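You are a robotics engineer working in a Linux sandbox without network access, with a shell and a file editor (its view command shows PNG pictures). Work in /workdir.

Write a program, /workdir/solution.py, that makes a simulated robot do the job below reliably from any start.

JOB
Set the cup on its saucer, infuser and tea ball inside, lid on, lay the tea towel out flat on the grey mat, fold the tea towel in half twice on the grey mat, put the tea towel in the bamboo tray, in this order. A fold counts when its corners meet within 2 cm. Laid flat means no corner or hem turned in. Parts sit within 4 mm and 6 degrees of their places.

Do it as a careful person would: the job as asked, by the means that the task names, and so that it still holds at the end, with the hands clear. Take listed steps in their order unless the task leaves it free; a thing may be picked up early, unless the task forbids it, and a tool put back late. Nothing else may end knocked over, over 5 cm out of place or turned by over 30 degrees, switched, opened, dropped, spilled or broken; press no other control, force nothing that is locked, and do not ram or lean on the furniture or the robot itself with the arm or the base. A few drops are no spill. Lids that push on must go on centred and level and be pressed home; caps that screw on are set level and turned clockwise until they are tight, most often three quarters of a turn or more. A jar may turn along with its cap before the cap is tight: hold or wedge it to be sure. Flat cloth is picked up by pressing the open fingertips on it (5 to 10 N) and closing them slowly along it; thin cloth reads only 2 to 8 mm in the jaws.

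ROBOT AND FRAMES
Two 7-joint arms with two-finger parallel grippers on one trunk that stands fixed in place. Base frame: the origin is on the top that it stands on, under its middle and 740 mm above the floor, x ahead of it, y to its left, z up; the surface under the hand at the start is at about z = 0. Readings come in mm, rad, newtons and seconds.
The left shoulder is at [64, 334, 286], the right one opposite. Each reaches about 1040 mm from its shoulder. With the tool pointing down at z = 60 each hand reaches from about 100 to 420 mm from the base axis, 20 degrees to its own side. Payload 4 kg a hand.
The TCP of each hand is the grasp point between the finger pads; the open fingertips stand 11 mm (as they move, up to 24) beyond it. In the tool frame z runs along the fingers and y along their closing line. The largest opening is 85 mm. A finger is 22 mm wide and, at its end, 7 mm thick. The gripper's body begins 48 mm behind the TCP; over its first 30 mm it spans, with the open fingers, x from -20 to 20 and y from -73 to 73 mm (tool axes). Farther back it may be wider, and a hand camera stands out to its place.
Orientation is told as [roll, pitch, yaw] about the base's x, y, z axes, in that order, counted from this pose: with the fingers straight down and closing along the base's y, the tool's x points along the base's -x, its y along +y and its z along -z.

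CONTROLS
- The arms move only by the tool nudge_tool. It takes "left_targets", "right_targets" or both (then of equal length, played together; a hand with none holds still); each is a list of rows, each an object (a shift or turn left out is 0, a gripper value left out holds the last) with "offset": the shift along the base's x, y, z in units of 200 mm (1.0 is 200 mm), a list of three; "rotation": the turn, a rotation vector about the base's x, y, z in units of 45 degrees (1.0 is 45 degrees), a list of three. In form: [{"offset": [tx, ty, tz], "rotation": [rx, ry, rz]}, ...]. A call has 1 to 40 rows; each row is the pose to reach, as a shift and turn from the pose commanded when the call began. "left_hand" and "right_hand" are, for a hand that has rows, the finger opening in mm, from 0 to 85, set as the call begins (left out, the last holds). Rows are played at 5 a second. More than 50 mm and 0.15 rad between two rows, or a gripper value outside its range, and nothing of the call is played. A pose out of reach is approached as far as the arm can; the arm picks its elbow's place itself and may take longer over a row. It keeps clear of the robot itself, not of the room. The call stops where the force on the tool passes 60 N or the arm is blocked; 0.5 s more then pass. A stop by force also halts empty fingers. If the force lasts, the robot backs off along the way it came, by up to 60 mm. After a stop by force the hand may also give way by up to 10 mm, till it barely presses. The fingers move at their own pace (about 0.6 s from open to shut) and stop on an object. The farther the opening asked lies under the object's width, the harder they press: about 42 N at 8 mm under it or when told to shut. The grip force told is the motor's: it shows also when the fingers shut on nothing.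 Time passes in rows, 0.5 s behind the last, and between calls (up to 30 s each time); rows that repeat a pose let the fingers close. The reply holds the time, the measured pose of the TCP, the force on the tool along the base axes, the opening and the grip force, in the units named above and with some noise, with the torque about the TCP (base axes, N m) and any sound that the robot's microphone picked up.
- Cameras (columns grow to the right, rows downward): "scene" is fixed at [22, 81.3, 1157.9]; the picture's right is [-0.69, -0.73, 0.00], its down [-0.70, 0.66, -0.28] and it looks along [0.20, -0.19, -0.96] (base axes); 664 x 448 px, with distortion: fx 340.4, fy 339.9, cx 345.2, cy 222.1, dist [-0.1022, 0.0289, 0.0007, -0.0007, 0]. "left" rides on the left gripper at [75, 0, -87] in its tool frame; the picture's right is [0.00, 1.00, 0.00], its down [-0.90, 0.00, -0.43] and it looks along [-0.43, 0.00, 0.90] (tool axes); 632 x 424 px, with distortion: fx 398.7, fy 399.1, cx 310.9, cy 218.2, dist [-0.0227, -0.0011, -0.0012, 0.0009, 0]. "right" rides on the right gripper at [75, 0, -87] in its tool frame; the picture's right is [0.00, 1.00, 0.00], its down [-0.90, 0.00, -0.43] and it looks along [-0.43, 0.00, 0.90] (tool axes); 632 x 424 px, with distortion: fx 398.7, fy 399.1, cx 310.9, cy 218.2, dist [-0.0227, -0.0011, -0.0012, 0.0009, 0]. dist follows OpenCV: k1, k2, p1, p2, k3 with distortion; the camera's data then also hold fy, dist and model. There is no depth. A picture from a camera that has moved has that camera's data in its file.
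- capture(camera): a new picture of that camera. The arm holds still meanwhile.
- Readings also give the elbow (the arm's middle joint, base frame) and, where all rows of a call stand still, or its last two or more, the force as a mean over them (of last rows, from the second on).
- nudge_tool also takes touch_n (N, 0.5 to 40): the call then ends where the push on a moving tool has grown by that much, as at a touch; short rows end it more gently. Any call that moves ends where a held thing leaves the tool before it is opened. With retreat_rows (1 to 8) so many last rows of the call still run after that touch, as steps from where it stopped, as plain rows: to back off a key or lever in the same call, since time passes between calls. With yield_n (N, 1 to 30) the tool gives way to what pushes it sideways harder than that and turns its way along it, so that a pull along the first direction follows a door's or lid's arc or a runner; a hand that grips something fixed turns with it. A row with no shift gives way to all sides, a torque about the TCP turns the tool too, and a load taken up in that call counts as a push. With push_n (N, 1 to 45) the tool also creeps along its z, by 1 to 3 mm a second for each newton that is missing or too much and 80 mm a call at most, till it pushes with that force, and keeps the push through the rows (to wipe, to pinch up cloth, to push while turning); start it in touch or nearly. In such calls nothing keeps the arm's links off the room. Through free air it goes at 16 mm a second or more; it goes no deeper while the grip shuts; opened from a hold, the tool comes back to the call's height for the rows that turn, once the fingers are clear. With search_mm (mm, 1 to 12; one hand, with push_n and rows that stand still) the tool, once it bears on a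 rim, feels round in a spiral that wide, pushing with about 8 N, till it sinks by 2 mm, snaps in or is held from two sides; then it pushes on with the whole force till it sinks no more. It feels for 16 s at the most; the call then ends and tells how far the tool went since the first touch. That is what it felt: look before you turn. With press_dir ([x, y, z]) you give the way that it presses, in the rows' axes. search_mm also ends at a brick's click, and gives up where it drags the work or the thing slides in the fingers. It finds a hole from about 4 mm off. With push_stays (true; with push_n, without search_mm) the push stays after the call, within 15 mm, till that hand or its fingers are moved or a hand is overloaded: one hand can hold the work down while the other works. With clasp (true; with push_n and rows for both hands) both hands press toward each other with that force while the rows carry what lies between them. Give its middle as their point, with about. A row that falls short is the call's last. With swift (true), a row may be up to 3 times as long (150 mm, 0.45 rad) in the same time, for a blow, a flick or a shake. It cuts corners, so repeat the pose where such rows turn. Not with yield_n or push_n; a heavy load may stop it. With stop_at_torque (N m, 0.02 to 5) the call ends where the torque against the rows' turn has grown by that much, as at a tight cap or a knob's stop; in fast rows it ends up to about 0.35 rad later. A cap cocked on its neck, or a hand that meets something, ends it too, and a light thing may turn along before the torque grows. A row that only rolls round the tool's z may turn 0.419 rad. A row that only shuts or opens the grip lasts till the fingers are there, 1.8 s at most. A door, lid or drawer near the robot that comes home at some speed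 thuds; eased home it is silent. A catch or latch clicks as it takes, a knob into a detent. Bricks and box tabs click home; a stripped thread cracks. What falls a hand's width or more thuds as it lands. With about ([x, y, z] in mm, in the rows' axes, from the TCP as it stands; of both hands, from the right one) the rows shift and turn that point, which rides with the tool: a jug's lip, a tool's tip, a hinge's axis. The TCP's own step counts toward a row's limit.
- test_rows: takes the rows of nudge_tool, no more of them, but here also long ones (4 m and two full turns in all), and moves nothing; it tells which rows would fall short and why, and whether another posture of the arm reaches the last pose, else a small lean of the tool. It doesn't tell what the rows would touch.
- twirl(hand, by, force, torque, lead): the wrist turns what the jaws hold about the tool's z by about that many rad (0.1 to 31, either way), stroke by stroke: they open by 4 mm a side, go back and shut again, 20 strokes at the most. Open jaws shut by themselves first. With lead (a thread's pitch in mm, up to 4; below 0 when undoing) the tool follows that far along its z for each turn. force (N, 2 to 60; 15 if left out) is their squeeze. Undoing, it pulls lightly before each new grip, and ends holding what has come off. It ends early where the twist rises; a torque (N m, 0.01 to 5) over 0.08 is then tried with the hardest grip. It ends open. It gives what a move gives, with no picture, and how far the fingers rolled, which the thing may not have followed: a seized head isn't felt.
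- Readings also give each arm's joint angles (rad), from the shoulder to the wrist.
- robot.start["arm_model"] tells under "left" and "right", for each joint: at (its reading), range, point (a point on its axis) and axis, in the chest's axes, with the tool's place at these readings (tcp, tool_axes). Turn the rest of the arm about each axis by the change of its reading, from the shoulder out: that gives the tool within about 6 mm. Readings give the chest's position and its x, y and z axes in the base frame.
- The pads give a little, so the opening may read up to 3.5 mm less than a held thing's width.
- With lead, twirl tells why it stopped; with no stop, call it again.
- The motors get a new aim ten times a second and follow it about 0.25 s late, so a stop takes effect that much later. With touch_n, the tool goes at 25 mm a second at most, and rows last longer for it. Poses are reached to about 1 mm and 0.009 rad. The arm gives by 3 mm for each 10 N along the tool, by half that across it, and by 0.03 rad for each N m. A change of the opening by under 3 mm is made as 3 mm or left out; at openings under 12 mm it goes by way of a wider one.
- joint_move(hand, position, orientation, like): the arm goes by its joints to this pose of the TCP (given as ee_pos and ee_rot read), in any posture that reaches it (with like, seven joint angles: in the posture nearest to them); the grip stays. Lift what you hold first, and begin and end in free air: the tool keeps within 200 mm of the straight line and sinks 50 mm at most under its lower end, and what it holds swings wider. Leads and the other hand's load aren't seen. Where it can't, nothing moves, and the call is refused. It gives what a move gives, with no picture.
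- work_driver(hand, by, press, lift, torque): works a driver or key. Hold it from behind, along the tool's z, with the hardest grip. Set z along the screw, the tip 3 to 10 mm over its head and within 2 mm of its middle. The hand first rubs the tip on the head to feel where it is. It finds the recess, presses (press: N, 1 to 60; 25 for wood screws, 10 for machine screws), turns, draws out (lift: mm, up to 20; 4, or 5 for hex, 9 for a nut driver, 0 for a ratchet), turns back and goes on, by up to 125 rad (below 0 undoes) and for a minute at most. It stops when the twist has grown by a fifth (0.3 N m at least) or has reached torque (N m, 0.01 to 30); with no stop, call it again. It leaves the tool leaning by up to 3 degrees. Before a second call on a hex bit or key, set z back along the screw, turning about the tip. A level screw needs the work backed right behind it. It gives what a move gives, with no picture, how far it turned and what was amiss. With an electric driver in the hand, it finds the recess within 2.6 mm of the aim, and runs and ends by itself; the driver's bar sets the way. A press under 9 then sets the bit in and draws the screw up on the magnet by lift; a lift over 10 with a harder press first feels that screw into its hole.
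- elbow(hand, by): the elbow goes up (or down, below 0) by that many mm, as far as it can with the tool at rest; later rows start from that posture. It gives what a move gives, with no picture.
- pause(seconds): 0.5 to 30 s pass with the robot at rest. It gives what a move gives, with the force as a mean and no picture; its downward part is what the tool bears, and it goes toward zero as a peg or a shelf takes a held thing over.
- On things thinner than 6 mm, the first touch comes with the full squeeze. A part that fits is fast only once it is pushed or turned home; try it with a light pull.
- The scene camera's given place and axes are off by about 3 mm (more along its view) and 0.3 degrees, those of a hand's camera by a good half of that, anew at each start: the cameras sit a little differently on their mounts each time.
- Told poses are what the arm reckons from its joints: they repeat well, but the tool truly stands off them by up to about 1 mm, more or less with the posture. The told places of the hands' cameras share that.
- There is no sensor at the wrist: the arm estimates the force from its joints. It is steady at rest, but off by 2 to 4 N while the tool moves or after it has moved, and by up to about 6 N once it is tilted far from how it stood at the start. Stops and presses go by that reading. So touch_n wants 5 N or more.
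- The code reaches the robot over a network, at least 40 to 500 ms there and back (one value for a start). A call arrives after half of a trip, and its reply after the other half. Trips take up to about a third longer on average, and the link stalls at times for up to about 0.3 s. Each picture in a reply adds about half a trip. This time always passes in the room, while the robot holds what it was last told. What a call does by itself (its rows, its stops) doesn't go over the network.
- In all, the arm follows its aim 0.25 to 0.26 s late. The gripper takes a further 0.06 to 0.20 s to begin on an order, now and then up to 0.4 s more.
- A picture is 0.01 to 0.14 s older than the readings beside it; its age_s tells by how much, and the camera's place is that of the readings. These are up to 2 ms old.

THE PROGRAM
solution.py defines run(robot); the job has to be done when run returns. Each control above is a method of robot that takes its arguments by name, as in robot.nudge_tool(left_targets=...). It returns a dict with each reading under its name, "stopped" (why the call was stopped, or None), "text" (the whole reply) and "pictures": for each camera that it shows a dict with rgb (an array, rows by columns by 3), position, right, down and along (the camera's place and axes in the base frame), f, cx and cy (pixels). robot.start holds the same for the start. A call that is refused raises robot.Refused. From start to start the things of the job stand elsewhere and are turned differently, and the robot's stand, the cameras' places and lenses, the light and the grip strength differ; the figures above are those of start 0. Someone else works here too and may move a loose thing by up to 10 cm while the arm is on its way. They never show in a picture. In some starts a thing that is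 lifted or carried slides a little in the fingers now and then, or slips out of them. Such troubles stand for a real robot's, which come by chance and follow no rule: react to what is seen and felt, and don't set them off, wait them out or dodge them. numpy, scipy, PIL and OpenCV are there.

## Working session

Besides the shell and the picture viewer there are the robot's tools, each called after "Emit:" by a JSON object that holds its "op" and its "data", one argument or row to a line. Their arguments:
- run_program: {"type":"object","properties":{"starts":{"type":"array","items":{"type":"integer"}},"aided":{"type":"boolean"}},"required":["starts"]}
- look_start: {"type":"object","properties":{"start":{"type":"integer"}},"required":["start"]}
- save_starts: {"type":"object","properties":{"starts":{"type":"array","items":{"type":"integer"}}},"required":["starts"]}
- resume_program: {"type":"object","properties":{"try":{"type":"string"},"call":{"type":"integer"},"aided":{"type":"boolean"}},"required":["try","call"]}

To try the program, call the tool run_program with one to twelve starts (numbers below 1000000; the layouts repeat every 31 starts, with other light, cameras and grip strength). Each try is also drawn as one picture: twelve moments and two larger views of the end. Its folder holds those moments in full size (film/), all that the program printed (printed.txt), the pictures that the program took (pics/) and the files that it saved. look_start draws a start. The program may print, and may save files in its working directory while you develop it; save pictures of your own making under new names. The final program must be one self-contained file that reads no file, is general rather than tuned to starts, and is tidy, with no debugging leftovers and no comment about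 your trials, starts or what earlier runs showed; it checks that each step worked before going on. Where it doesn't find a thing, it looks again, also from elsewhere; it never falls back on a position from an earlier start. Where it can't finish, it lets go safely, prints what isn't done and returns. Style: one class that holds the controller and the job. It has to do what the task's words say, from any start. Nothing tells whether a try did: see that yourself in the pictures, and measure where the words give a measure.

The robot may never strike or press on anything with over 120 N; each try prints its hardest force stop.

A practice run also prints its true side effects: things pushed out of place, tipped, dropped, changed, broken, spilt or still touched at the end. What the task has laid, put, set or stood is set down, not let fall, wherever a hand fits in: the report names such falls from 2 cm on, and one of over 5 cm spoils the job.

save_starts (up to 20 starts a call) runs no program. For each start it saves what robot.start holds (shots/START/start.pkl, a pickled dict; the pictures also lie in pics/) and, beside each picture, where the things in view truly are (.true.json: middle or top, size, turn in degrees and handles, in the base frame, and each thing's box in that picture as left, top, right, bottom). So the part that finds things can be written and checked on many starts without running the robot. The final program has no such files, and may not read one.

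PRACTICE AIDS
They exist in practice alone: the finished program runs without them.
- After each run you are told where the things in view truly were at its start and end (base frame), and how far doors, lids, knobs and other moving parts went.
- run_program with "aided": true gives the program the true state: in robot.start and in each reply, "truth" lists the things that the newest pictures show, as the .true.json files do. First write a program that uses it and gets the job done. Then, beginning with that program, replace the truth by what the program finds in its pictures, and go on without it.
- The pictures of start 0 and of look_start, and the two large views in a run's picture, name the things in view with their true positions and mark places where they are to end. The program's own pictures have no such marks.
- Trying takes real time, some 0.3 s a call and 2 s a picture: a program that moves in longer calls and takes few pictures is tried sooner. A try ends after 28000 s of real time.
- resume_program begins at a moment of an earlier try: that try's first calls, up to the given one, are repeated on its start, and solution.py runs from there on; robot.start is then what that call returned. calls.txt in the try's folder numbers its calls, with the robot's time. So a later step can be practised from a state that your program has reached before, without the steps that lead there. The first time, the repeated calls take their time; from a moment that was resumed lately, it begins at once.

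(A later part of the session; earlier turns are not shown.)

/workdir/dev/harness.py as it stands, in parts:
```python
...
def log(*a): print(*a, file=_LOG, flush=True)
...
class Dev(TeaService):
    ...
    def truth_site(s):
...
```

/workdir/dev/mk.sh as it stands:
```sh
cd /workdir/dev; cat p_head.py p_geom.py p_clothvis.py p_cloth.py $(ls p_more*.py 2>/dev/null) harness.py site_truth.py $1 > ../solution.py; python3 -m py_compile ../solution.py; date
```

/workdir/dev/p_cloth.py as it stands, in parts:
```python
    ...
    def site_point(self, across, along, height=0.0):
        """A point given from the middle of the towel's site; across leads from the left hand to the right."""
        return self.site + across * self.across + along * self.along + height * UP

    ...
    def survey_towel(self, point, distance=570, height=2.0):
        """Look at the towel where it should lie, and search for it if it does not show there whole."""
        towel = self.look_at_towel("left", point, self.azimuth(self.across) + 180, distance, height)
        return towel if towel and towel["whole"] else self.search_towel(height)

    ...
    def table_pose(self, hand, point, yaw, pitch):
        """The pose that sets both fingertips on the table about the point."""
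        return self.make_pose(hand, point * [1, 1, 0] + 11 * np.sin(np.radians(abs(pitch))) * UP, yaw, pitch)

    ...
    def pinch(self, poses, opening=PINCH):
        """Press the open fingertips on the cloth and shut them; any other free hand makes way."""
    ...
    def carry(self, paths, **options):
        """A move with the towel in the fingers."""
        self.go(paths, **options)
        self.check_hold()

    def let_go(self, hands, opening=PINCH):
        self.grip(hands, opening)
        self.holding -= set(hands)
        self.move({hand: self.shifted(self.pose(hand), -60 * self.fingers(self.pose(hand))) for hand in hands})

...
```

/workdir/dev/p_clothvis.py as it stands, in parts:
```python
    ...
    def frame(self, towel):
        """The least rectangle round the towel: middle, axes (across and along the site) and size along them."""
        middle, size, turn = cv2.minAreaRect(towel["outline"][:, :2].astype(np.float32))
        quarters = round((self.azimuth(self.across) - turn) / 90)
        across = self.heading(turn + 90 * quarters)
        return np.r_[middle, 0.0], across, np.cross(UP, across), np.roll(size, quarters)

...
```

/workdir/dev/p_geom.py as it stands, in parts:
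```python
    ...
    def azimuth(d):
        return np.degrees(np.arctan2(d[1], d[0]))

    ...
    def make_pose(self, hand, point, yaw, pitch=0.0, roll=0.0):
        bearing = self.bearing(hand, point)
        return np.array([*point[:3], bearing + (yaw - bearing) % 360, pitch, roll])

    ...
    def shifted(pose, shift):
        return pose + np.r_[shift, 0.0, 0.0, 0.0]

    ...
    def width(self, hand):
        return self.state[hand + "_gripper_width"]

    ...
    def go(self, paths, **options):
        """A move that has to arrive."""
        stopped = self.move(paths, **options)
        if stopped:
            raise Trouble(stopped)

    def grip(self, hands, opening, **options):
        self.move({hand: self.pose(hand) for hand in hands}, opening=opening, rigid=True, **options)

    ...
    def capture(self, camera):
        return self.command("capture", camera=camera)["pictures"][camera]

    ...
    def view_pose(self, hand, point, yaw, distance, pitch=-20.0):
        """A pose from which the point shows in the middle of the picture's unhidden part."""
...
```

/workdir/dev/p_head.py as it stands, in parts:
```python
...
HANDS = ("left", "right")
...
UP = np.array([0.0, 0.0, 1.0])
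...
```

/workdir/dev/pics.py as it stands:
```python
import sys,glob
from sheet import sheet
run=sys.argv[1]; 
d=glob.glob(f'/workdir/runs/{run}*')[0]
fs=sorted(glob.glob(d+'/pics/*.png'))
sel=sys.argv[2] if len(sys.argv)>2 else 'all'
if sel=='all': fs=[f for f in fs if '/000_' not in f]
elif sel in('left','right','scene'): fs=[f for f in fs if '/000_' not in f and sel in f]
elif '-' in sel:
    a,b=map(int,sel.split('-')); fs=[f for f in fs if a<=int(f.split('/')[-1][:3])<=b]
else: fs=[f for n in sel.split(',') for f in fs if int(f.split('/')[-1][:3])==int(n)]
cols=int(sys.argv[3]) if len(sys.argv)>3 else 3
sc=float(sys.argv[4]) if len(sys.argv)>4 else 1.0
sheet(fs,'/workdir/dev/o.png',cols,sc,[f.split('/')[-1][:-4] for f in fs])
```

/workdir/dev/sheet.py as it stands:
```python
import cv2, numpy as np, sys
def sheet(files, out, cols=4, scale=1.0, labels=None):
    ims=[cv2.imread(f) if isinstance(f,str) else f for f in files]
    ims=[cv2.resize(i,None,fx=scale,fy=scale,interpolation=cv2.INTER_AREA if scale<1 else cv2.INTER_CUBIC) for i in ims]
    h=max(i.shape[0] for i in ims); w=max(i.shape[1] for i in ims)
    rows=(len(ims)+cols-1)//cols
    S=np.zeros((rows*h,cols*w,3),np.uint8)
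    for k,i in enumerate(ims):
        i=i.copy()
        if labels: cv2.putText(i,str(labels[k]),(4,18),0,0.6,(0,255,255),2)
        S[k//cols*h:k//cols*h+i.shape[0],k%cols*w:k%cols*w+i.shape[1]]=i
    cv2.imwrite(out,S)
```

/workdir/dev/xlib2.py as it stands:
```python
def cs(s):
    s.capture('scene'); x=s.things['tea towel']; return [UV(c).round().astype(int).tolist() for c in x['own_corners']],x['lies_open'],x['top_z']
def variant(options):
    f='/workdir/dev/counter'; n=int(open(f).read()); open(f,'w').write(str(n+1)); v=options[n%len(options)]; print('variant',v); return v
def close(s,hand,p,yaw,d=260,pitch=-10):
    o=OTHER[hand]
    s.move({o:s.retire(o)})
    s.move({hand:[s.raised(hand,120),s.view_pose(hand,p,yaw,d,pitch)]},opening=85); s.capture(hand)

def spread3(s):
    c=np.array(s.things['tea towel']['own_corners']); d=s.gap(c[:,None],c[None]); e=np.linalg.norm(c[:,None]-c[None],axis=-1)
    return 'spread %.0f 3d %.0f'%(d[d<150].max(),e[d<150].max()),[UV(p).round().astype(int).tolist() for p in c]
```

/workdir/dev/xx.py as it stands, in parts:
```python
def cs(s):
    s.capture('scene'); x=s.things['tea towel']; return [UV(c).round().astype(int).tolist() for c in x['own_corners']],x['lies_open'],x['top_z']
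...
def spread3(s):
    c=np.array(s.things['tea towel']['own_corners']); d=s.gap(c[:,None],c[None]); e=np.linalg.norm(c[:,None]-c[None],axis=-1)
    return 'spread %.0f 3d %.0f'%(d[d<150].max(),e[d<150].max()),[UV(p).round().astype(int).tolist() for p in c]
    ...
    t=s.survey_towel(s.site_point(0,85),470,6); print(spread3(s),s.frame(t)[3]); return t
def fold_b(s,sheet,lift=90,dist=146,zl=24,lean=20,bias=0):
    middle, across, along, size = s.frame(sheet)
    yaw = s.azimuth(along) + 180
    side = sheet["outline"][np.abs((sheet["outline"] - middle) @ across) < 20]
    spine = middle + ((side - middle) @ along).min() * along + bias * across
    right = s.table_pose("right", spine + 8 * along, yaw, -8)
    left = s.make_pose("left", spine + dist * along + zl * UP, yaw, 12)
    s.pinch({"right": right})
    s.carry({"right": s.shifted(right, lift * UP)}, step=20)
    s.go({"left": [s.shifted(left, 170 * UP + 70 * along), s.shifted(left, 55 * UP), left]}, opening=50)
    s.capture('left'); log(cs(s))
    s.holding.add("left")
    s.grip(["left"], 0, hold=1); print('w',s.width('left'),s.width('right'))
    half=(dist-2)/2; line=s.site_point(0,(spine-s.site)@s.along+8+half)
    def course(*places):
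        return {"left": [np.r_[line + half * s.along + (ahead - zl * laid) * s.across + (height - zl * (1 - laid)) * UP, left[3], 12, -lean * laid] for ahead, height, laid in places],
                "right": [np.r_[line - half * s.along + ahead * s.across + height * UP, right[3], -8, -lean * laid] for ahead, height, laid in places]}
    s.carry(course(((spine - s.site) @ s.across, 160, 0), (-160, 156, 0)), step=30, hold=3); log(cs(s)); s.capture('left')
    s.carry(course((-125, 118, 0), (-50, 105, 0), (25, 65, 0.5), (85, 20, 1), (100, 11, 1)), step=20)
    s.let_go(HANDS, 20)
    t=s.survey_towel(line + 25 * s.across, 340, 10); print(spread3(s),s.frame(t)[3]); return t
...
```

View /workdir/dev/o.png

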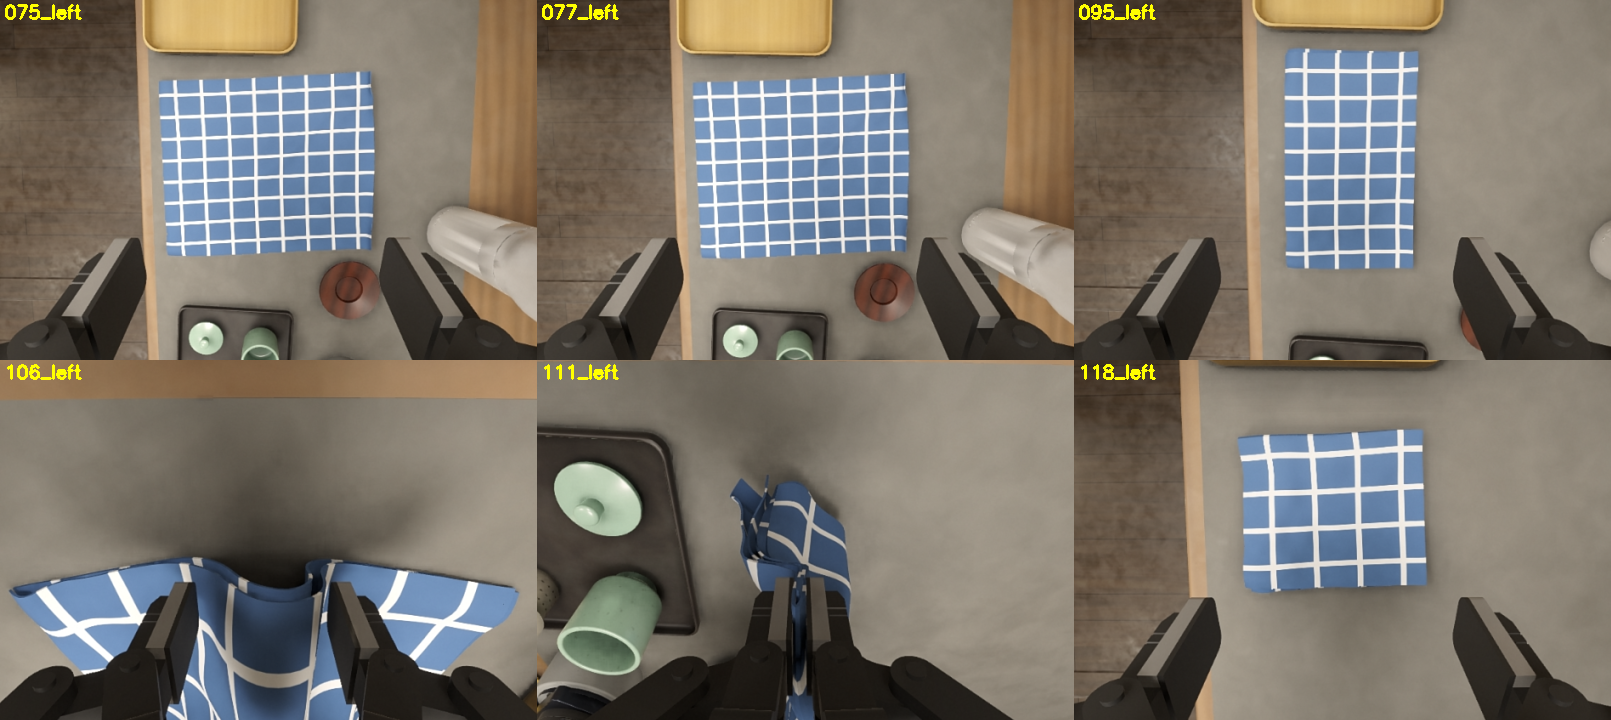

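```bash
cd /workdir/dev; sed -n 68,76p ../runs/061_start1/calls.txt; python3 - <<'E'
s=open('x5.py').read()
s=s[:s.index('def fold_b')]+'''def fold_b(s,sheet,lift=90,dist=146,zl=24,lean=35,bias=0,W=50,end=-115,sweep=0):
    middle, across, along, size = s.frame(sheet)
    yaw = s.azimuth(along) + 180
    side = sheet["outline"][np.abs((sheet["outline"] - middle) @ across) < 20]
    spine = middle + ((side - middle) @ along).min() * along + bias * across
    right = s.table_pose("right", spine + 8 * along, yaw, -8)
    left = s.make_pose("left", spine + dist * along + zl * UP, yaw, 12)
    s.pinch({"right": right})
    s.carry({"right": s.shifted(right, lift * UP)}, step=20)
    s.go({"left": [s.shifted(left, 170 * UP + 70 * along), s.shifted(left, 55 * UP), left]}, opening=W)
    s.capture('left'); log(cs(s))
    s.holding.add("left")
    s.grip(["left"], 0, hold=1); print('w',s.width('left'),s.width('right'))
    half=(dist-2)/2; line=s.site_point(0,(spine-s.site)@s.along+8+half)
    def course(*places):
        return {"left": [np.r_[line + half * s.along + (ahead + zl * laid) * s.across + (height - zl * (1 - laid)) * UP, left[3], 12, lean * roll] for ahead, height, laid, roll in places],
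                "right": [np.r_[line - half * s.along + ahead * s.across + height * UP, right[3], -8, lean * roll] for ahead, height, laid, roll in places]}
    s.carry(course(((spine - s.site) @ s.across, 160, 0, 0), (130, 158, 0, .5)), step=30, hold=3); print(cs(s)); s.capture('left')
    s.carry(course((100, 118, 0,.5), (30, 105, 0,.7), (-40, 65, 0.5,1), (end+15, 20, 1,1), (end, 11, 1,1)), step=20); print(cs(s)); s.capture('left')
    s.let_go(HANDS, 20)
    t=s.survey_towel(line + (end+75) * s.across, 340, 10); print(spread3(s),s.frame(t)[3],s.things['tea towel']['top_z']); return t
def experiment(s):
    s.truth_site()
    t=s.survey_towel(s.site_point(0,85),470,6)
    fold_b(s,t)
'''
open('x5.py','w').write(s)
E
cat xlib2.py x5.py > xx.py; bash mk.sh xx.py
```

```text
68 171.2 s nudge_tool
69 172.6 s nudge_tool
70 174.8 s nudge_tool
71 175.2 s capture
72 178.8 s nudge_tool
73 181.6 s nudge_tool
74 183.4 s joint_move
75 184.9 s nudge_tool
76 186.7 s nudge_tool
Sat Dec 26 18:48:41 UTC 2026
```

Emit:
{"op": "resume_program", "data": {
  "try": "061_start1",
  "call": 71,
  "aided": true
}}

```text
start 1: the program ran to its end; ended at 220 s after 24 calls; force stops 0; side effects: none; picture: runs/062_start1/film.png
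truly, at the start (base frame, mm): wooden saucer middle [117.0, -133.0, 8.0], turned -60.0 degrees; tall tea cup middle [160.0, 39.0, 39.0], turned 42.0 degrees; tea infuser middle [99.0, 108.0, 29.0], turned 42.0 degrees; tea ball middle [170.0, 171.0, 16.0], turned 42.0 degrees; tea cup lid middle [231.0, 103.0, 19.0], turned 42.0 degrees; tea towel middle [531.0, -667.0, 18.0], its own corners [[549.0, -780.0, 1.0], [497.0, -696.0, 3.0], [507.0, -511.0, 1.0], [498.0, -713.0, 6.0]], 20% lying open; grey mat top [300.0, -223.0, 0.0], turned 135.0 degrees; towel basket top [629.0, -344.0, 4.0], turned 134.0 degrees; bamboo tray middle [629.0, -344.0, 14.0], turned 134.0 degrees
truly, at the end (base frame, mm): wooden saucer middle [117.0, -133.0, 8.0], turned -60.0 degrees; tall tea cup middle [160.0, 39.0, 39.0], turned 42.0 degrees; tea infuser middle [99.0, 108.0, 29.0], turned 42.0 degrees; tea towel middle [382.0, -105.0, 5.0], its own corners [[486.0, -89.0, 3.0], [490.0, -98.0, 4.0], [493.0, -105.0, 3.0], [488.0, -108.0, 5.0]], 26% lying open; grey mat top [300.0, -223.0, 0.0], turned 135.0 degrees; towel basket top [629.0, -344.0, 4.0], turned 134.0 degrees; black tray middle [164.0, 103.0, 7.0], turned 132.0 degrees; bamboo tray middle [629.0, -344.0, 14.0], turned 134.0 degrees
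w 4.5 3.2
([[494, 269, 30], [516, 255, 28], [515, 251, 18], [506, 258, 18]], 0.09, 174.0)
([[402, 279, 5], [408, 276, 6], [417, 274, 3], [416, 268, 5]], 0.24, 39.0)
('spread 19 3d 19', [[407, 281, 3], [416, 277, 4], [423, 274, 3], [421, 269, 5]]) [155.  177.2] 18.0
```

```bash
cd /workdir/dev; python3 pics.py 062 left 3 0.85; cut -c1-190 ../runs/062_start1/log.txt | tail -14
```

```text
#13 t=199.8  L[396.7 257.2  24.2] tw272 [12.  0.] w4.5 F[ 0 -2 -1]
#14 t=203.1  L[526.1 262.4 134.1] tw271 [12. 17.] w4.5 F[ 1 -1 -1] R[526.4 119.8 157.9] tw219 [-8. 17.] w3.2 F[-1  2 -1] E[ 347. -132.  696.]
#15 cap scene [[494, 269, 30], [516, 255, 28], [515, 251, 18], [506, 258, 18]] 0.09 174.0
#16 cap left [[494, 269, 30], [516, 255, 28], [515, 251, 18], [505, 259, 18]] 0.09 174.0
#17 t=209.3  L[305.6 262.8  11.6] tw271 [12. 35.] w4.5 F[ 0 -2  1] R[281.6 117.9  10.5] tw181 [-8. 35.] w3.2 F[0 1 0] E[154.  75. 589.]
#18 cap scene [[402, 279, 5], [408, 276, 6], [417, 274, 3], [416, 268, 5]] 0.24 39.0
#19 cap left [[402, 279, 5], [408, 276, 6], [417, 274, 3], [416, 268, 5]] 0.24 39.0
#20 t=212.6  L[305.  263.5  11.2] tw271 [12. 35.] w19.2 F[ 0 -2  1] R[281.8 117.8  10.7] tw181 [-8. 35.] w20.3 F[0 1 0] E[154.  75. 589.]
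#21 t=214.1  L[270.1 275.5  58. ] tw270 [12. 35.] w19.5 F[ 0 -2  0] R[247.4 110.5  59.6] tw175 [-8. 35.] w20.3 F[ 1  2 -1] E[166.  36. 623.]
#22 t=215.7  L[270.  275.5 160.5] tw270 [12. 35.] w19.5 F[ 0 -1 -2] R[247.6 109.9 160.3] tw175 [-8. 35.] w20.3 F[ 1  1 -1] E[221. -43. 676.]
#23 t=219.7  L[334.  190.9 209.6] tw189 [-20.   0.] w85.1 F[ 0 -1 -1] R[726.5 -31.8 299.4] tw180 [ 0. -0.] w85.1 F[1 2 1] E[ 425. -105.  670.]
#24 cap left [[407, 281, 3], [416, 277, 4], [423, 274, 3], [421, 269, 5]] 0.26 18.0
   seen 2 whole True area 0.243 [([423, 276], 0.68), ([270, 287], 0.35), ([414, 104], 0.53)]
real 194
```

View /workdir/dev/o.png

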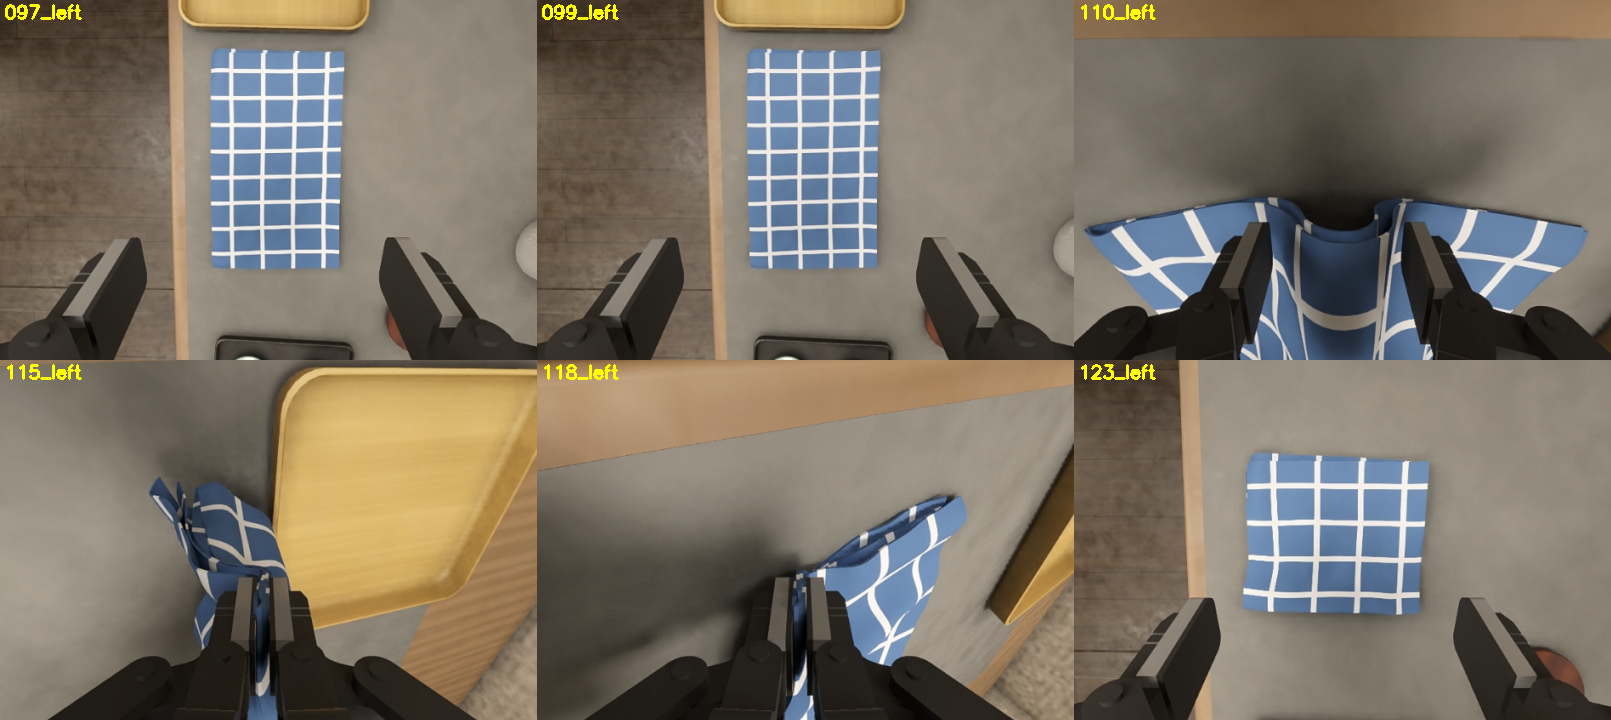

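```bash
cd /workdir/dev; python3 - <<'E'
s=open('x5.py').read()
s=s[:s.index('def fold_b')]+'''def fold_b(s,sheet,lift=90,dist=146,zl=24,lean=35,bias=0,W=50,end=-115,deep=24):
    middle, across, along, size = s.frame(sheet)
    yaw = s.azimuth(along) + 180
    side = sheet["outline"][np.abs((sheet["outline"] - middle) @ across) < 20]
    spine = middle + ((side - middle) @ along).min() * along + bias * across
    right = s.table_pose("right", spine + 8 * along, yaw, -10)
    left = s.make_pose("left", spine + dist * along + zl * UP, yaw, 12)
    s.pinch({"right": right})
    s.carry({"right": s.shifted(right, lift * UP)}, step=20)
    s.go({"left": s.view_pose('left',spine+110*along+50*UP,135+180-40,260,35)},opening=85); s.capture('left')
    s.go({"left": [s.shifted(left, 130 * UP + 70 * along), s.shifted(left, 55 * UP), left]}, opening=W)
    s.capture('left'); print(cs(s))
    s.holding.add("left")
    s.grip(["left"], 0, hold=1); print('w',s.width('left'),s.width('right'),cs(s)); s.capture('left')
    half=(np.sqrt((dist-8)**2+(lift-zl)**2-deep**2)-3)/2; line=s.site_point(0,(spine-s.site)@s.along+8+half)
    def course(*places):
        return {"left": [np.r_[line + half * s.along + (ahead + deep * laid) * s.across + (height - deep * (1 - laid)) * UP, left[3], 12, lean * roll] for ahead, height, laid, roll in places],
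                "right": [np.r_[line - half * s.along + ahead * s.across + height * UP, right[3], -10, lean * roll] for ahead, height, laid, roll in places]}
    s.carry(course(((spine - s.site) @ s.across, 160, 0, 0), (130, 158, 0, .5)), step=30, hold=3); print(cs(s)); s.capture('left')
    s.carry(course((100, 118, 0,.5), (30, 105, 0,.7), (-40, 65, 0.5,1), (end+15, 20, 1,1), (end, 11, 1,1)), step=20); print(cs(s)); s.capture('left')
    s.let_go(HANDS, 20)
    t=s.survey_towel(line + (end+75) * s.across+30*s.along, 340, 10); print(spread3(s),s.frame(t)[3],s.things['tea towel']['top_z']); return t
def experiment(s):
    s.truth_site()
    t=s.survey_towel(s.site_point(0,85),470,6)
    fold_b(s,t,lift=115,dist=118,zl=52,W=45,deep=15)
'''
open('x5.py','w').write(s)
E
cat xlib2.py x5.py > xx.py; bash mk.sh xx.py
```

```text
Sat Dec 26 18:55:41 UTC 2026
```

Emit:
{"op": "resume_program", "data": {
  "try": "061_start1",
  "call": 71,
  "aided": true
}}

```text
start 1: the program ran to its end; ended at 226 s after 28 calls; force stops 0; side effects: none; picture: runs/063_start1/film.png
truly, at the start (base frame, mm): wooden saucer middle [117.0, -133.0, 8.0], turned -60.0 degrees; tall tea cup middle [160.0, 39.0, 39.0], turned 42.0 degrees; tea infuser middle [99.0, 108.0, 29.0], turned 42.0 degrees; tea ball middle [170.0, 171.0, 16.0], turned 42.0 degrees; tea cup lid middle [231.0, 103.0, 19.0], turned 42.0 degrees; tea towel middle [531.0, -667.0, 18.0], its own corners [[549.0, -780.0, 1.0], [497.0, -696.0, 3.0], [507.0, -511.0, 1.0], [498.0, -713.0, 6.0]], 20% lying open; grey mat top [300.0, -223.0, 0.0], turned 135.0 degrees; towel basket top [629.0, -344.0, 4.0], turned 134.0 degrees; bamboo tray middle [629.0, -344.0, 14.0], turned 134.0 degrees
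truly, at the end (base frame, mm): wooden saucer middle [117.0, -133.0, 8.0], turned -60.0 degrees; tall tea cup middle [160.0, 39.0, 39.0], turned 42.0 degrees; tea infuser middle [99.0, 108.0, 29.0], turned 42.0 degrees; tea towel middle [378.0, -101.0, 10.0], its own corners [[471.0, -102.0, 6.0], [461.0, -129.0, 24.0], [449.0, -132.0, 11.0], [459.0, -128.0, 10.0]], 22% lying open; grey mat top [300.0, -223.0, 0.0], turned 135.0 degrees; towel basket top [629.0, -344.0, 4.0], turned 134.0 degrees; black tray middle [164.0, 103.0, 7.0], turned 132.0 degrees; bamboo tray middle [629.0, -344.0, 14.0], turned 134.0 degrees
([[294, 221, 2], [498, 222, 1], [501, 218, 1], [295, 221, 1]], 0.27, 129.0)
w 3.5 3.2 ([[305, 228, 2], [490, 224, 1], [493, 220, 1], [307, 228, 1]], 0.24, 129.0)
([[505, 246, 29], [573, 218, 31], [556, 218, 26], [538, 235, 20]], 0.08, 177.0)
([[402, 261, 9], [415, 233, 28], [410, 221, 14], [414, 231, 13]], 0.2, 46.0)
('spread 37 3d 38', [[405, 261, 6], [417, 235, 24], [411, 224, 11], [415, 234, 10]]) [159.6 172.3] 41.0
```

```bash
cd /workdir/dev; python3 pics.py 063 100-140 4 0.64; cut -c1-190 ../runs/063_start1/log.txt | tail -22
```

```text
#9 t=193.2  R[396.2 117.7 114. ] tw201 [-10.   0.] w3.5 F[ 1  0 -1] E[ 362. -127.  693.]
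#10 t=198.1  L[325.  280.8 145.2] tw319 [35.  0.] w85.1 F[ 0 -1 -1]
#11 cap left [[294, 221, 2], [499, 222, 1], [502, 218, 1], [295, 221, 1]] 0.27 129.0
#12 t=202.1  L[397.2 228.9  52.3] tw275 [12. -0.] w45.1 F[ 0 -2  0]
#13 cap left [[294, 221, 2], [498, 222, 1], [501, 218, 1], [295, 221, 1]] 0.27 129.0
#14 cap scene [[294, 221, 2], [498, 222, 1], [501, 218, 1], [295, 221, 1]] 0.27 129.0
#15 t=204.8  L[397.  228.9  52.2] tw275 [12. -0.] w3.5 F[ 0 -2 -1]
#16 cap scene [[305, 228, 2], [490, 224, 1], [493, 220, 1], [307, 228, 1]] 0.24 129.0
#17 cap left [[305, 228, 2], [490, 224, 1], [493, 220, 1], [307, 228, 1]] 0.24 129.0
#18 t=209.2  L[526.7 241.6 142.9] tw273 [12. 17.] w3.5 F[ 0 -3 -1] R[526.5 119.2 158.8] tw219 [-10.  17.] w3.2 F[ 1  2 -1] E[ 342. -140.  698.]
#19 cap scene [[505, 246, 29], [573, 218, 31], [556, 218, 26], [538, 235, 20]] 0.08 177.0
#20 cap left [[505, 246, 29], [573, 218, 31], [556, 218, 26], [536, 235, 20]] 0.08 177.0
#21 t=215.5  L[297.9 241.3  13.9] tw274 [12. 36.] w4.0 F[-1 -3  3] R[280.9 119.   10.2] tw181 [-10.  35.] w3.5 F[ 3 -1  1] E[126.  56. 591.]
#22 cap scene [[402, 261, 9], [415, 233, 28], [410, 221, 14], [414, 231, 13]] 0.2 46.0
#23 cap left [[402, 261, 9], [415, 233, 28], [410, 221, 14], [414, 231, 13]] 0.2 46.0
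#24 t=218.5  L[297.9 241.5  13.9] tw274 [12. 36.] w20.0 F[-1 -1 -1] R[281.3 119.   10.9] tw181 [-10.  35.] w20.3 F[1 0 0] E[126.  56. 592.]
#25 t=219.8  L[260.9 253.8  58.4] tw273 [12. 35.] w20.0 F[ 1 -2  0] R[246.8 109.3  58.5] tw174 [-10.  35.] w20.3 F[1 3 0] E[144.  18. 627.]
#26 t=221.4  L[261.1 253.7 160.2] tw273 [12. 35.] w20.0 F[ 0 -1 -1] R[246.7 108.8 160.3] tw174 [-10.  35.] w20.3 F[-1  2 -1] E[208. -59. 680.]
#27 t=225.6  L[333.7 209.6 209.8] tw187 [-20.  -0.] w85.1 F[0 0 0] R[727.5 -31.8 300.1] tw180 [0. 0.] w85.1 F[ 1  1 -1] E[422. -88. 667.]
#28 cap left [[405, 261, 6], [417, 235, 24], [411, 224, 11], [415, 234, 10]] 0.22 41.0
   seen 2 whole True area 0.208 [([417, 235], 0.42), ([280, 285], 0.38)]
real 225
```

View /workdir/dev/o.png

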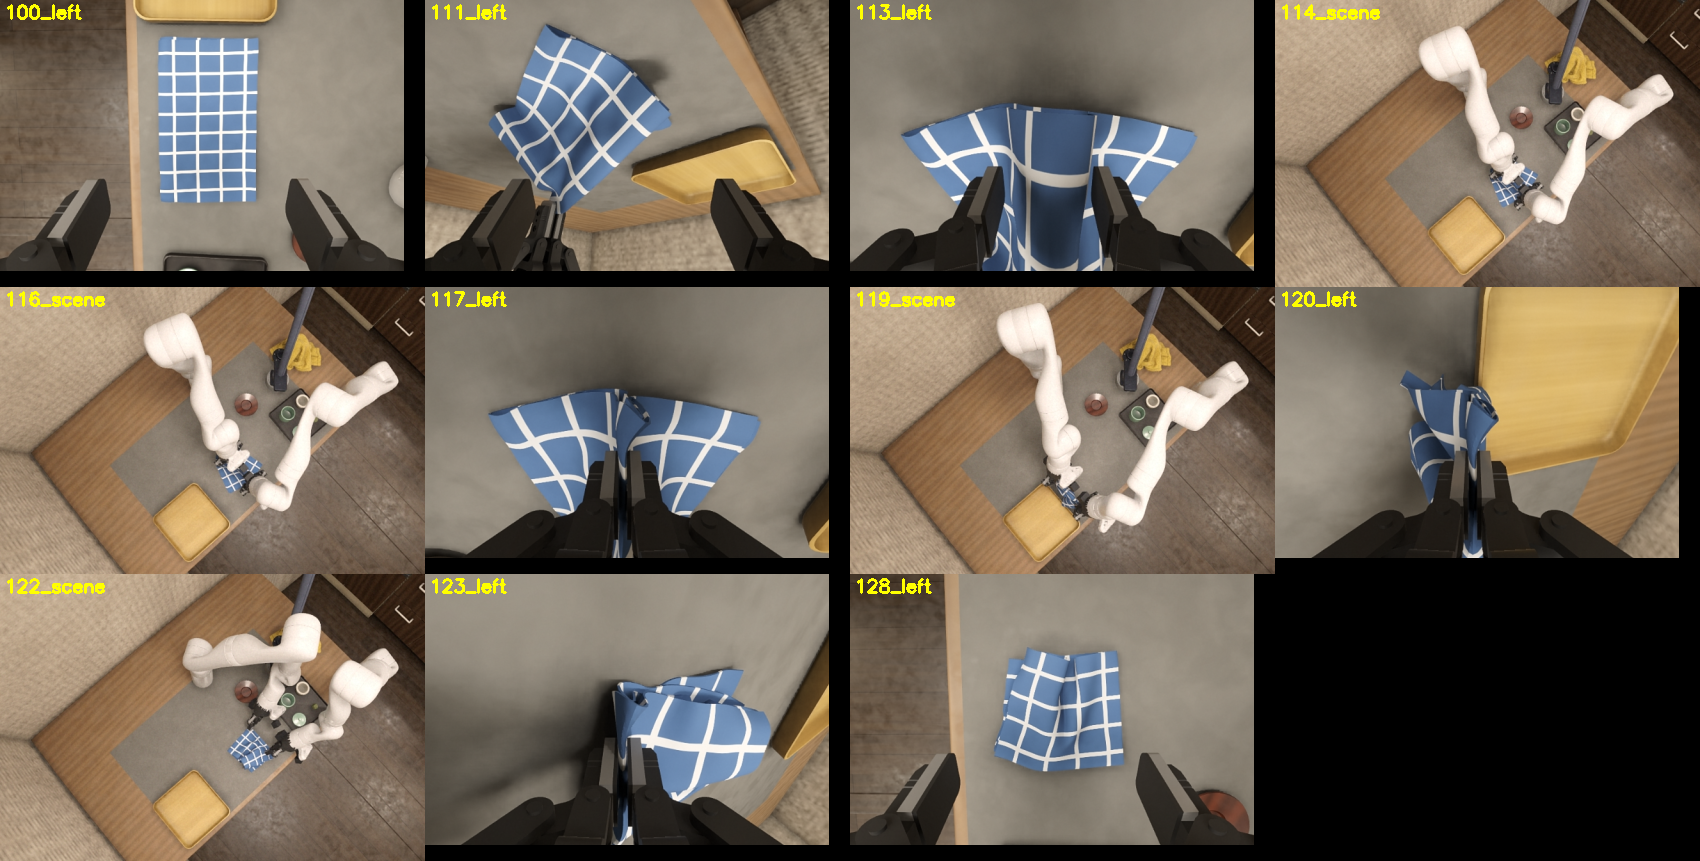

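```bash
cd /workdir/runs; for d in 0[2-4]*_start1 05[0-2]_start1; do echo "== $d: $(grep -c . $d/calls.txt) $(head -c 420 $d/printed.txt | tr '\n' '|')"; done | cut -c1-450
```

```text
== 020_start1: 83 variant 0 (40, 8, 15)|4.0 [[337, -57, 18], [349, -64, 8], [349, 268, 1], [342, 262, 5]]|2.4 3.2 [[342, 83, 33], [399, 103, 6], [398, 115, 5], [354, 123, 30]]|
== 021_start1: 83 variant 1 (44, 16, 15)|5.1 [[334, -54, 20], [337, -53, 8], [343, 261, 1], [336, 251, 5]]|3.2 3.2 [[345, 75, 31], [359, 91, 25], [359, 105, 23], [346, 129, 40]]|
== 022_start1: 83 variant 2 (56, 8, 15)|11.2 [[333, -52, 20], [336, -50, 8], [341, 259, 1], [333, 250, 5]]|10.9 3.2 [[347, 77, 31], [403, 92, 6], [392, 116, 7], [339, 130, 45]]|
== 023_start1: 83 variant 3 (66, 8, 15)|7.2 [[324, -40, 18], [335, -49, 8], [342, 260, 1], [333, 250, 5]]|4.5 3.2 [[325, 81, 48], [351, 95, 29], [350, 108, 28], [337, 126, 47]]|
== 024_start1: 82 variant 4 (56, 16, 15)|11.5 [[334, -53, 20], [338, -51, 8], [340, 257, 1], [332, 245, 5]]|EXC ment|    s.go({h:s.pose(h)*[1,1,0,1,1,1]+[0,0,200,0,0,0] for h in HANDS},hold=2); print(s.width('left'),s.width('right'),cs(s))|    ~~~~^^^^^^^^^^^^^^^^^^^^^^^^^^^^^^^^^^^^^^^^^^^^^^^^^^^^^^^^^^^^^^^^^^^|  File "solution.py", line 202, in go|    raise Trouble(stopped)|<run_path>.Trouble: fell short||
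== 025_start1: 83 variant 5 (44, 8, 4)|8.0 [[336, -59, 19], [338, -55, 8], [346, 265, 1], [337, 255, 5]]|4.5 3.2 [[339, 86, 33], [352, 99, 27], [351, 112, 28], [343, 124, 39]]|
== 026_start1: 83 variant 0 (44, 8, 4, 6)|9.1 4.8 [[332, -55, 18], [335, -52, 8], [346, 265, 1], [339, 260, 5]]|7.2 3.2 [[336, 93, 36], [355, 103, 25], [354, 115, 26], [332, 127, 50]]|
== 027_start1: 83 variant 1 (44, 8, 4, -6)|6.7 4.2 [[335, -58, 17], [337, -53, 8], [344, 264, 1], [337, 260, 5]]|2.4 3.2 [[345, 78, 31], [395, 100, 7], [392, 112, 7], [354, 125, 31]]|
== 028_start1: 83 variant 2 (39, 8, 4, 0)|6.4 4.3 [[337, -59, 19], [342, -59, 7], [346, 265, 1], [339, 260, 5]]|3.5 3.2 [[341, 88, 31], [354, 99, 27], [353, 112, 28], [346, 125, 37]]|
== 029_start1: 83 variant 3 (49, 8, 4, 0)|8.3 5.0 [[336, -59, 18], [338, -54, 8], [344, 264, 1], [337, 255, 5]]|4.5 3.2 [[339, 88, 32], [353, 101, 27], [349, 113, 28], [342, 122, 38]]|
== 030_start1: 83 variant 4 (44, 8, 9, 0)|8.3 5.3 [[332, -54, 18], [337, -54, 7], [342, 262, 1], [335, 252, 5]]|7.2 3.2 [[342, 86, 31], [354, 97, 26], [351, 111, 27], [337, 120, 45]]|
== 031_start1: 83 variant 5 (44, 8, -1, 0)|5.6 3.5 [[339, -59, 20], [345, -62, 8], [345, 266, 1], [338, 260, 5]]|2.4 3.2 [[345, 88, 31], [400, 102, 5], [396, 115, 5], [354, 127, 31]]|
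== 032_start1: 90 variant 0 (3, 12, 38)|z -1.1997000012009948|1.9 [[337, -71, 17], [341, -66, 7], [349, 281, 1], [343, 276, 5]]|3.5 1.8 [[330, -51, 19], [336, -52, 7], [336, 261, 1], [332, 257, 5]]|4.0 [[344, -52, 20], [348, -52, 7], [348, 263, 1], [344, 260, 5]]|3.2 3.5 [[331, 76, 48], [346, 93, 42], [341, 107, 38], [321, 132, 84]]|
== 033_start1: 73 variant 0 (4, 38)|2.9 2.9 [[257, -73, 13], [520, -74, 5], [523, 281, 4], [262, 281, 1]]|[[334, -74, 14], [337, -68, 7], [346, 285, 1], [340, 282, 5]]|
== 034_start1: 73 variant 1 (8, 38)|2.4 1.9 [[253, -69, 12], [514, -80, 5], [533, 273, 4], [269, 282, 1]]|[[331, -71, 16], [336, -77, 9], [323, 274, 3], [349, 283, 5]]|
== 035_start1: 73 variant 2 (8, 48)|2.9 11.2 [[260, -74, 12], [519, -76, 5], [530, 279, 4], [269, 281, 1]]|[[342, -65, 32], [356, -69, 1], [325, 278, 3], [350, 281, 5]]|
== 036_start1: 73 variant 3 (12, 38)|2.4 2.9 [[264, -78, 9], [506, -77, 4], [526, 276, 4], [267, 279, 1]]|[[341, -75, 19], [337, -79, 8], [321, 273, 3], [344, 278, 5]]|
== 037_start1: 83 variant 0 (40, 8, 15, 0, 5)|5.1 4.7 [[337, -57, 19], [349, -64, 9], [349, 269, 1], [342, 262, 5]]|4.0 3.2 178.0 [[398, 88, 1], [413, 85, 1], [424, 144, 1], [416, 150, 1]]|
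== 038_start1: 83 variant 1 (44, 8, 4, -6, 5)|4.0 4.3 [[335, -58, 17], [338, -54, 8], [344, 265, 1], [337, 258, 5]]|6.1 3.2 157.0 [[399, 61, 9], [401, 67, 3], [410, 165, 1], [400, 165, 2]]|
== 039_start1: 83 variant 2 (36, 8, 10, 0, 5)|6.1 4.6 [[339, -59, 18], [349, -66, 8], [356, 275, 1], [343, 264, 5]]|4.8 3.2 149.0 [[380, 38, 15], [395, 33, 4], [400, 146, 1], [385, 136, 2]]|
== 040_start1: 83 variant 3 (40, 8, 15, 0, 7)|6.1 4.6 [[338, -57, 20], [349, -64, 9], [348, 269, 1], [342, 262, 5]]|6.4 3.2 128.0 [[375, 27, 19], [385, 18, 9], [385, 180, 1], [378, 172, 5]]|
== 041_start1: 83 variant 4 (40, 20, 15, 0, 5)|3.5 4.7 [[334, -54, 20], [339, -56, 7], [344, 261, 1], [337, 250, 5]]|4.0 3.2 186.0 [[351, 87, 25], [377, 103, 12], [375, 114, 14], [362, 122, 24]]|
== 042_start1: 86 variant 0 (8,)|0 8 [[351, -74, 16], [353, -69, 8], [361, 279, 1], [356, 277, 5]]|25 10.4 [[354, -57, 16], [356, -52, 9], [363, 264, 1], [358, 262, 5]]|55 8 [[367, -40, 16], [369, -37, 9], [376, 247, 1], [371, 244, 5]]|
== 043_start1: 86 variant 1 (60,)|0 60 [[360, -57, 17], [361, -52, 9], [368, 260, 1], [363, 258, 5]]|-20 78.0 [[366, -52, 17], [367, -47, 9], [375, 254, 1], [370, 252, 5]]|55 8 [[363, -33, 16], [364, -29, 9], [370, 237, 1], [366, 233, 5]]|
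== 044_start1: 86 variant 0 (70, 5, 7, 44, 0)|[[362, -48, 17], [364, -43, 9], [371, 251, 1], [366, 249, 5]]|4.5 [[354, -29, 16], [358, -27, 7], [364, 233, 1], [359, 228, 5]]|4.5 3.2 199.0 [[331, 93, 78], [350, 88, 71], [348, 92, 71], [343, 103, 79]]|
== 045_start1: 86 variant 1 (70, 5, 7, 44, -6)|[[362, -48, 17], [364, -43, 9], [371, 251, 1], [366, 249, 5]]|4.5 [[358, -35, 16], [361, -33, 7], [362, 228, 1], [356, 223, 5]]|4.5 3.2 199.0 [[346, 65, 75], [344, 72, 75], [331, 79, 77], [327, 78, 87]]|
== 046_start1: 86 variant 2 (55, 15, 7, 44, 5)|[[361, -51, 17], [362, -47, 9], [367, 255, 1], [362, 252, 5]]|10.4 [[354, -34, 17], [357, -32, 8], [367, 250, 1], [361, 245, 5]]|2.4 3.2 201.0 [[326, 91, 72], [423, 106, 1], [424, 118, 1], [337, 148, 75]]|
== 047_start1: 86 variant 3 (90, 0, 12, 44, 0)|[[367, -36, 17], [368, -31, 9], [377, 238, 1], [371, 235, 5]]|4.5 [[359, -12, 14], [361, -9, 7], [368, 218, 1], [363, 216, 5]]|4.5 3.2 199.0 [[347, 111, 84], [366, 107, 80], [380, 98, 75], [373, 112, 83]]|
== 048_start1: 96 variant 0 (85, 24, 50, 35, 20)|[[366, -40, 17], [367, -35, 9], [374, 243, 1], [369, 240, 5]]|4.5 [[362, -28, 16], [364, -23, 8], [371, 233, 1], [366, 230, 5]]|4.5 3.2 [[339, 8, 31], [344, 38, 33], [347, 49, 31], [332, 43, 41]]|[[329, 80, 23], [354, 111, 1], [363, 128, 1], [349, 145, 1]]|[[330, 76, 20], [354, 110, 1], [363, 128, 1], [347, 144, 1]] 21.0|
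== 049_start1: 96 variant 1 (85, 30, 50, 0, 12)|[[366, -39, 17], [367, -35, 9], [375, 243, 1], [370, 240, 5]]|4.5 [[362, -28, 16], [364, -25, 8], [370, 231, 1], [366, 230, 5]]|4.5 3.2 [[343, -5, 32], [339, 9, 32], [331, 13, 34], [326, 11, 44]]|[[325, 99, 37], [336, 95, 23], [319, 103, 5], [310, 124, 1]]|[[322, 83, 17], [326, 84, 9], [321, 95, 4], [310, 117, 1]] 24.0|
== 050_start1: 94 variant 0 (80, 26, 50, 30, 26)|4.5 [[360, -30, 15], [363, -28, 7], [365, 229, 1], [361, 230, 5]]|None|None 4.5 3.2 [[512, -204, 30], [535, -175, 19], [532, -160, 19], [530, -141, 30]]|None [[517, -141, 2], [532, -134, 1], [530, -124, 1], [542, -82, 1]]|None [[514, -121, 15], [525, -121, 4], [527, -115, 1], [546, -72, 1]]|[[514, -122, 15], [526, -123, 4], [527, -117, 1], [544, -74, 1]] 30.0|
== 051_start1: 93 variant 0 (80, 26, 50, 30, 26, 114)|4.5 [[359, -30, 15], [362, -27, 7], [366, 230, 1], [362, 231, 5]]|None 4.5 3.2 [[345, -89, 20], [363, -79, 13], [358, -76, 13], [349, -63, 23]]|None [[335, 21, 2], [361, 23, 1], [359, 32, 2], [346, 49, 1]]|None [[344, 115, 16], [357, 111, 7], [363, 111, 2], [352, 123, 1]]|[[344, 112, 15], [358, 109, 6], [363, 109, 2], [352, 122, 1]] 23.0|
== 052_start1: 109 variant 0 (40, 10, 0)|spine 410 291 [688.  201.5   0. ]|4.5 [[343, 121, 16], [357, 118, 7], [363, 120, 3], [351, 132, 1]]|None 4.5 [[610, -29, 53], [634, -30, 41], [626, -23, 41], [624, 1, 44]]|None [[610, 32, 13], [626, 35, 8], [624, 38, 4], [618, 48, 1]]|None [[614, 136, 32], [629, 126, 18], [625, 126, 8], [619, 132, 5]]|[[614, 136, 32], [629, 126, 18], [625, 126, 8], [619, 132, 5]] 32.0|
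```

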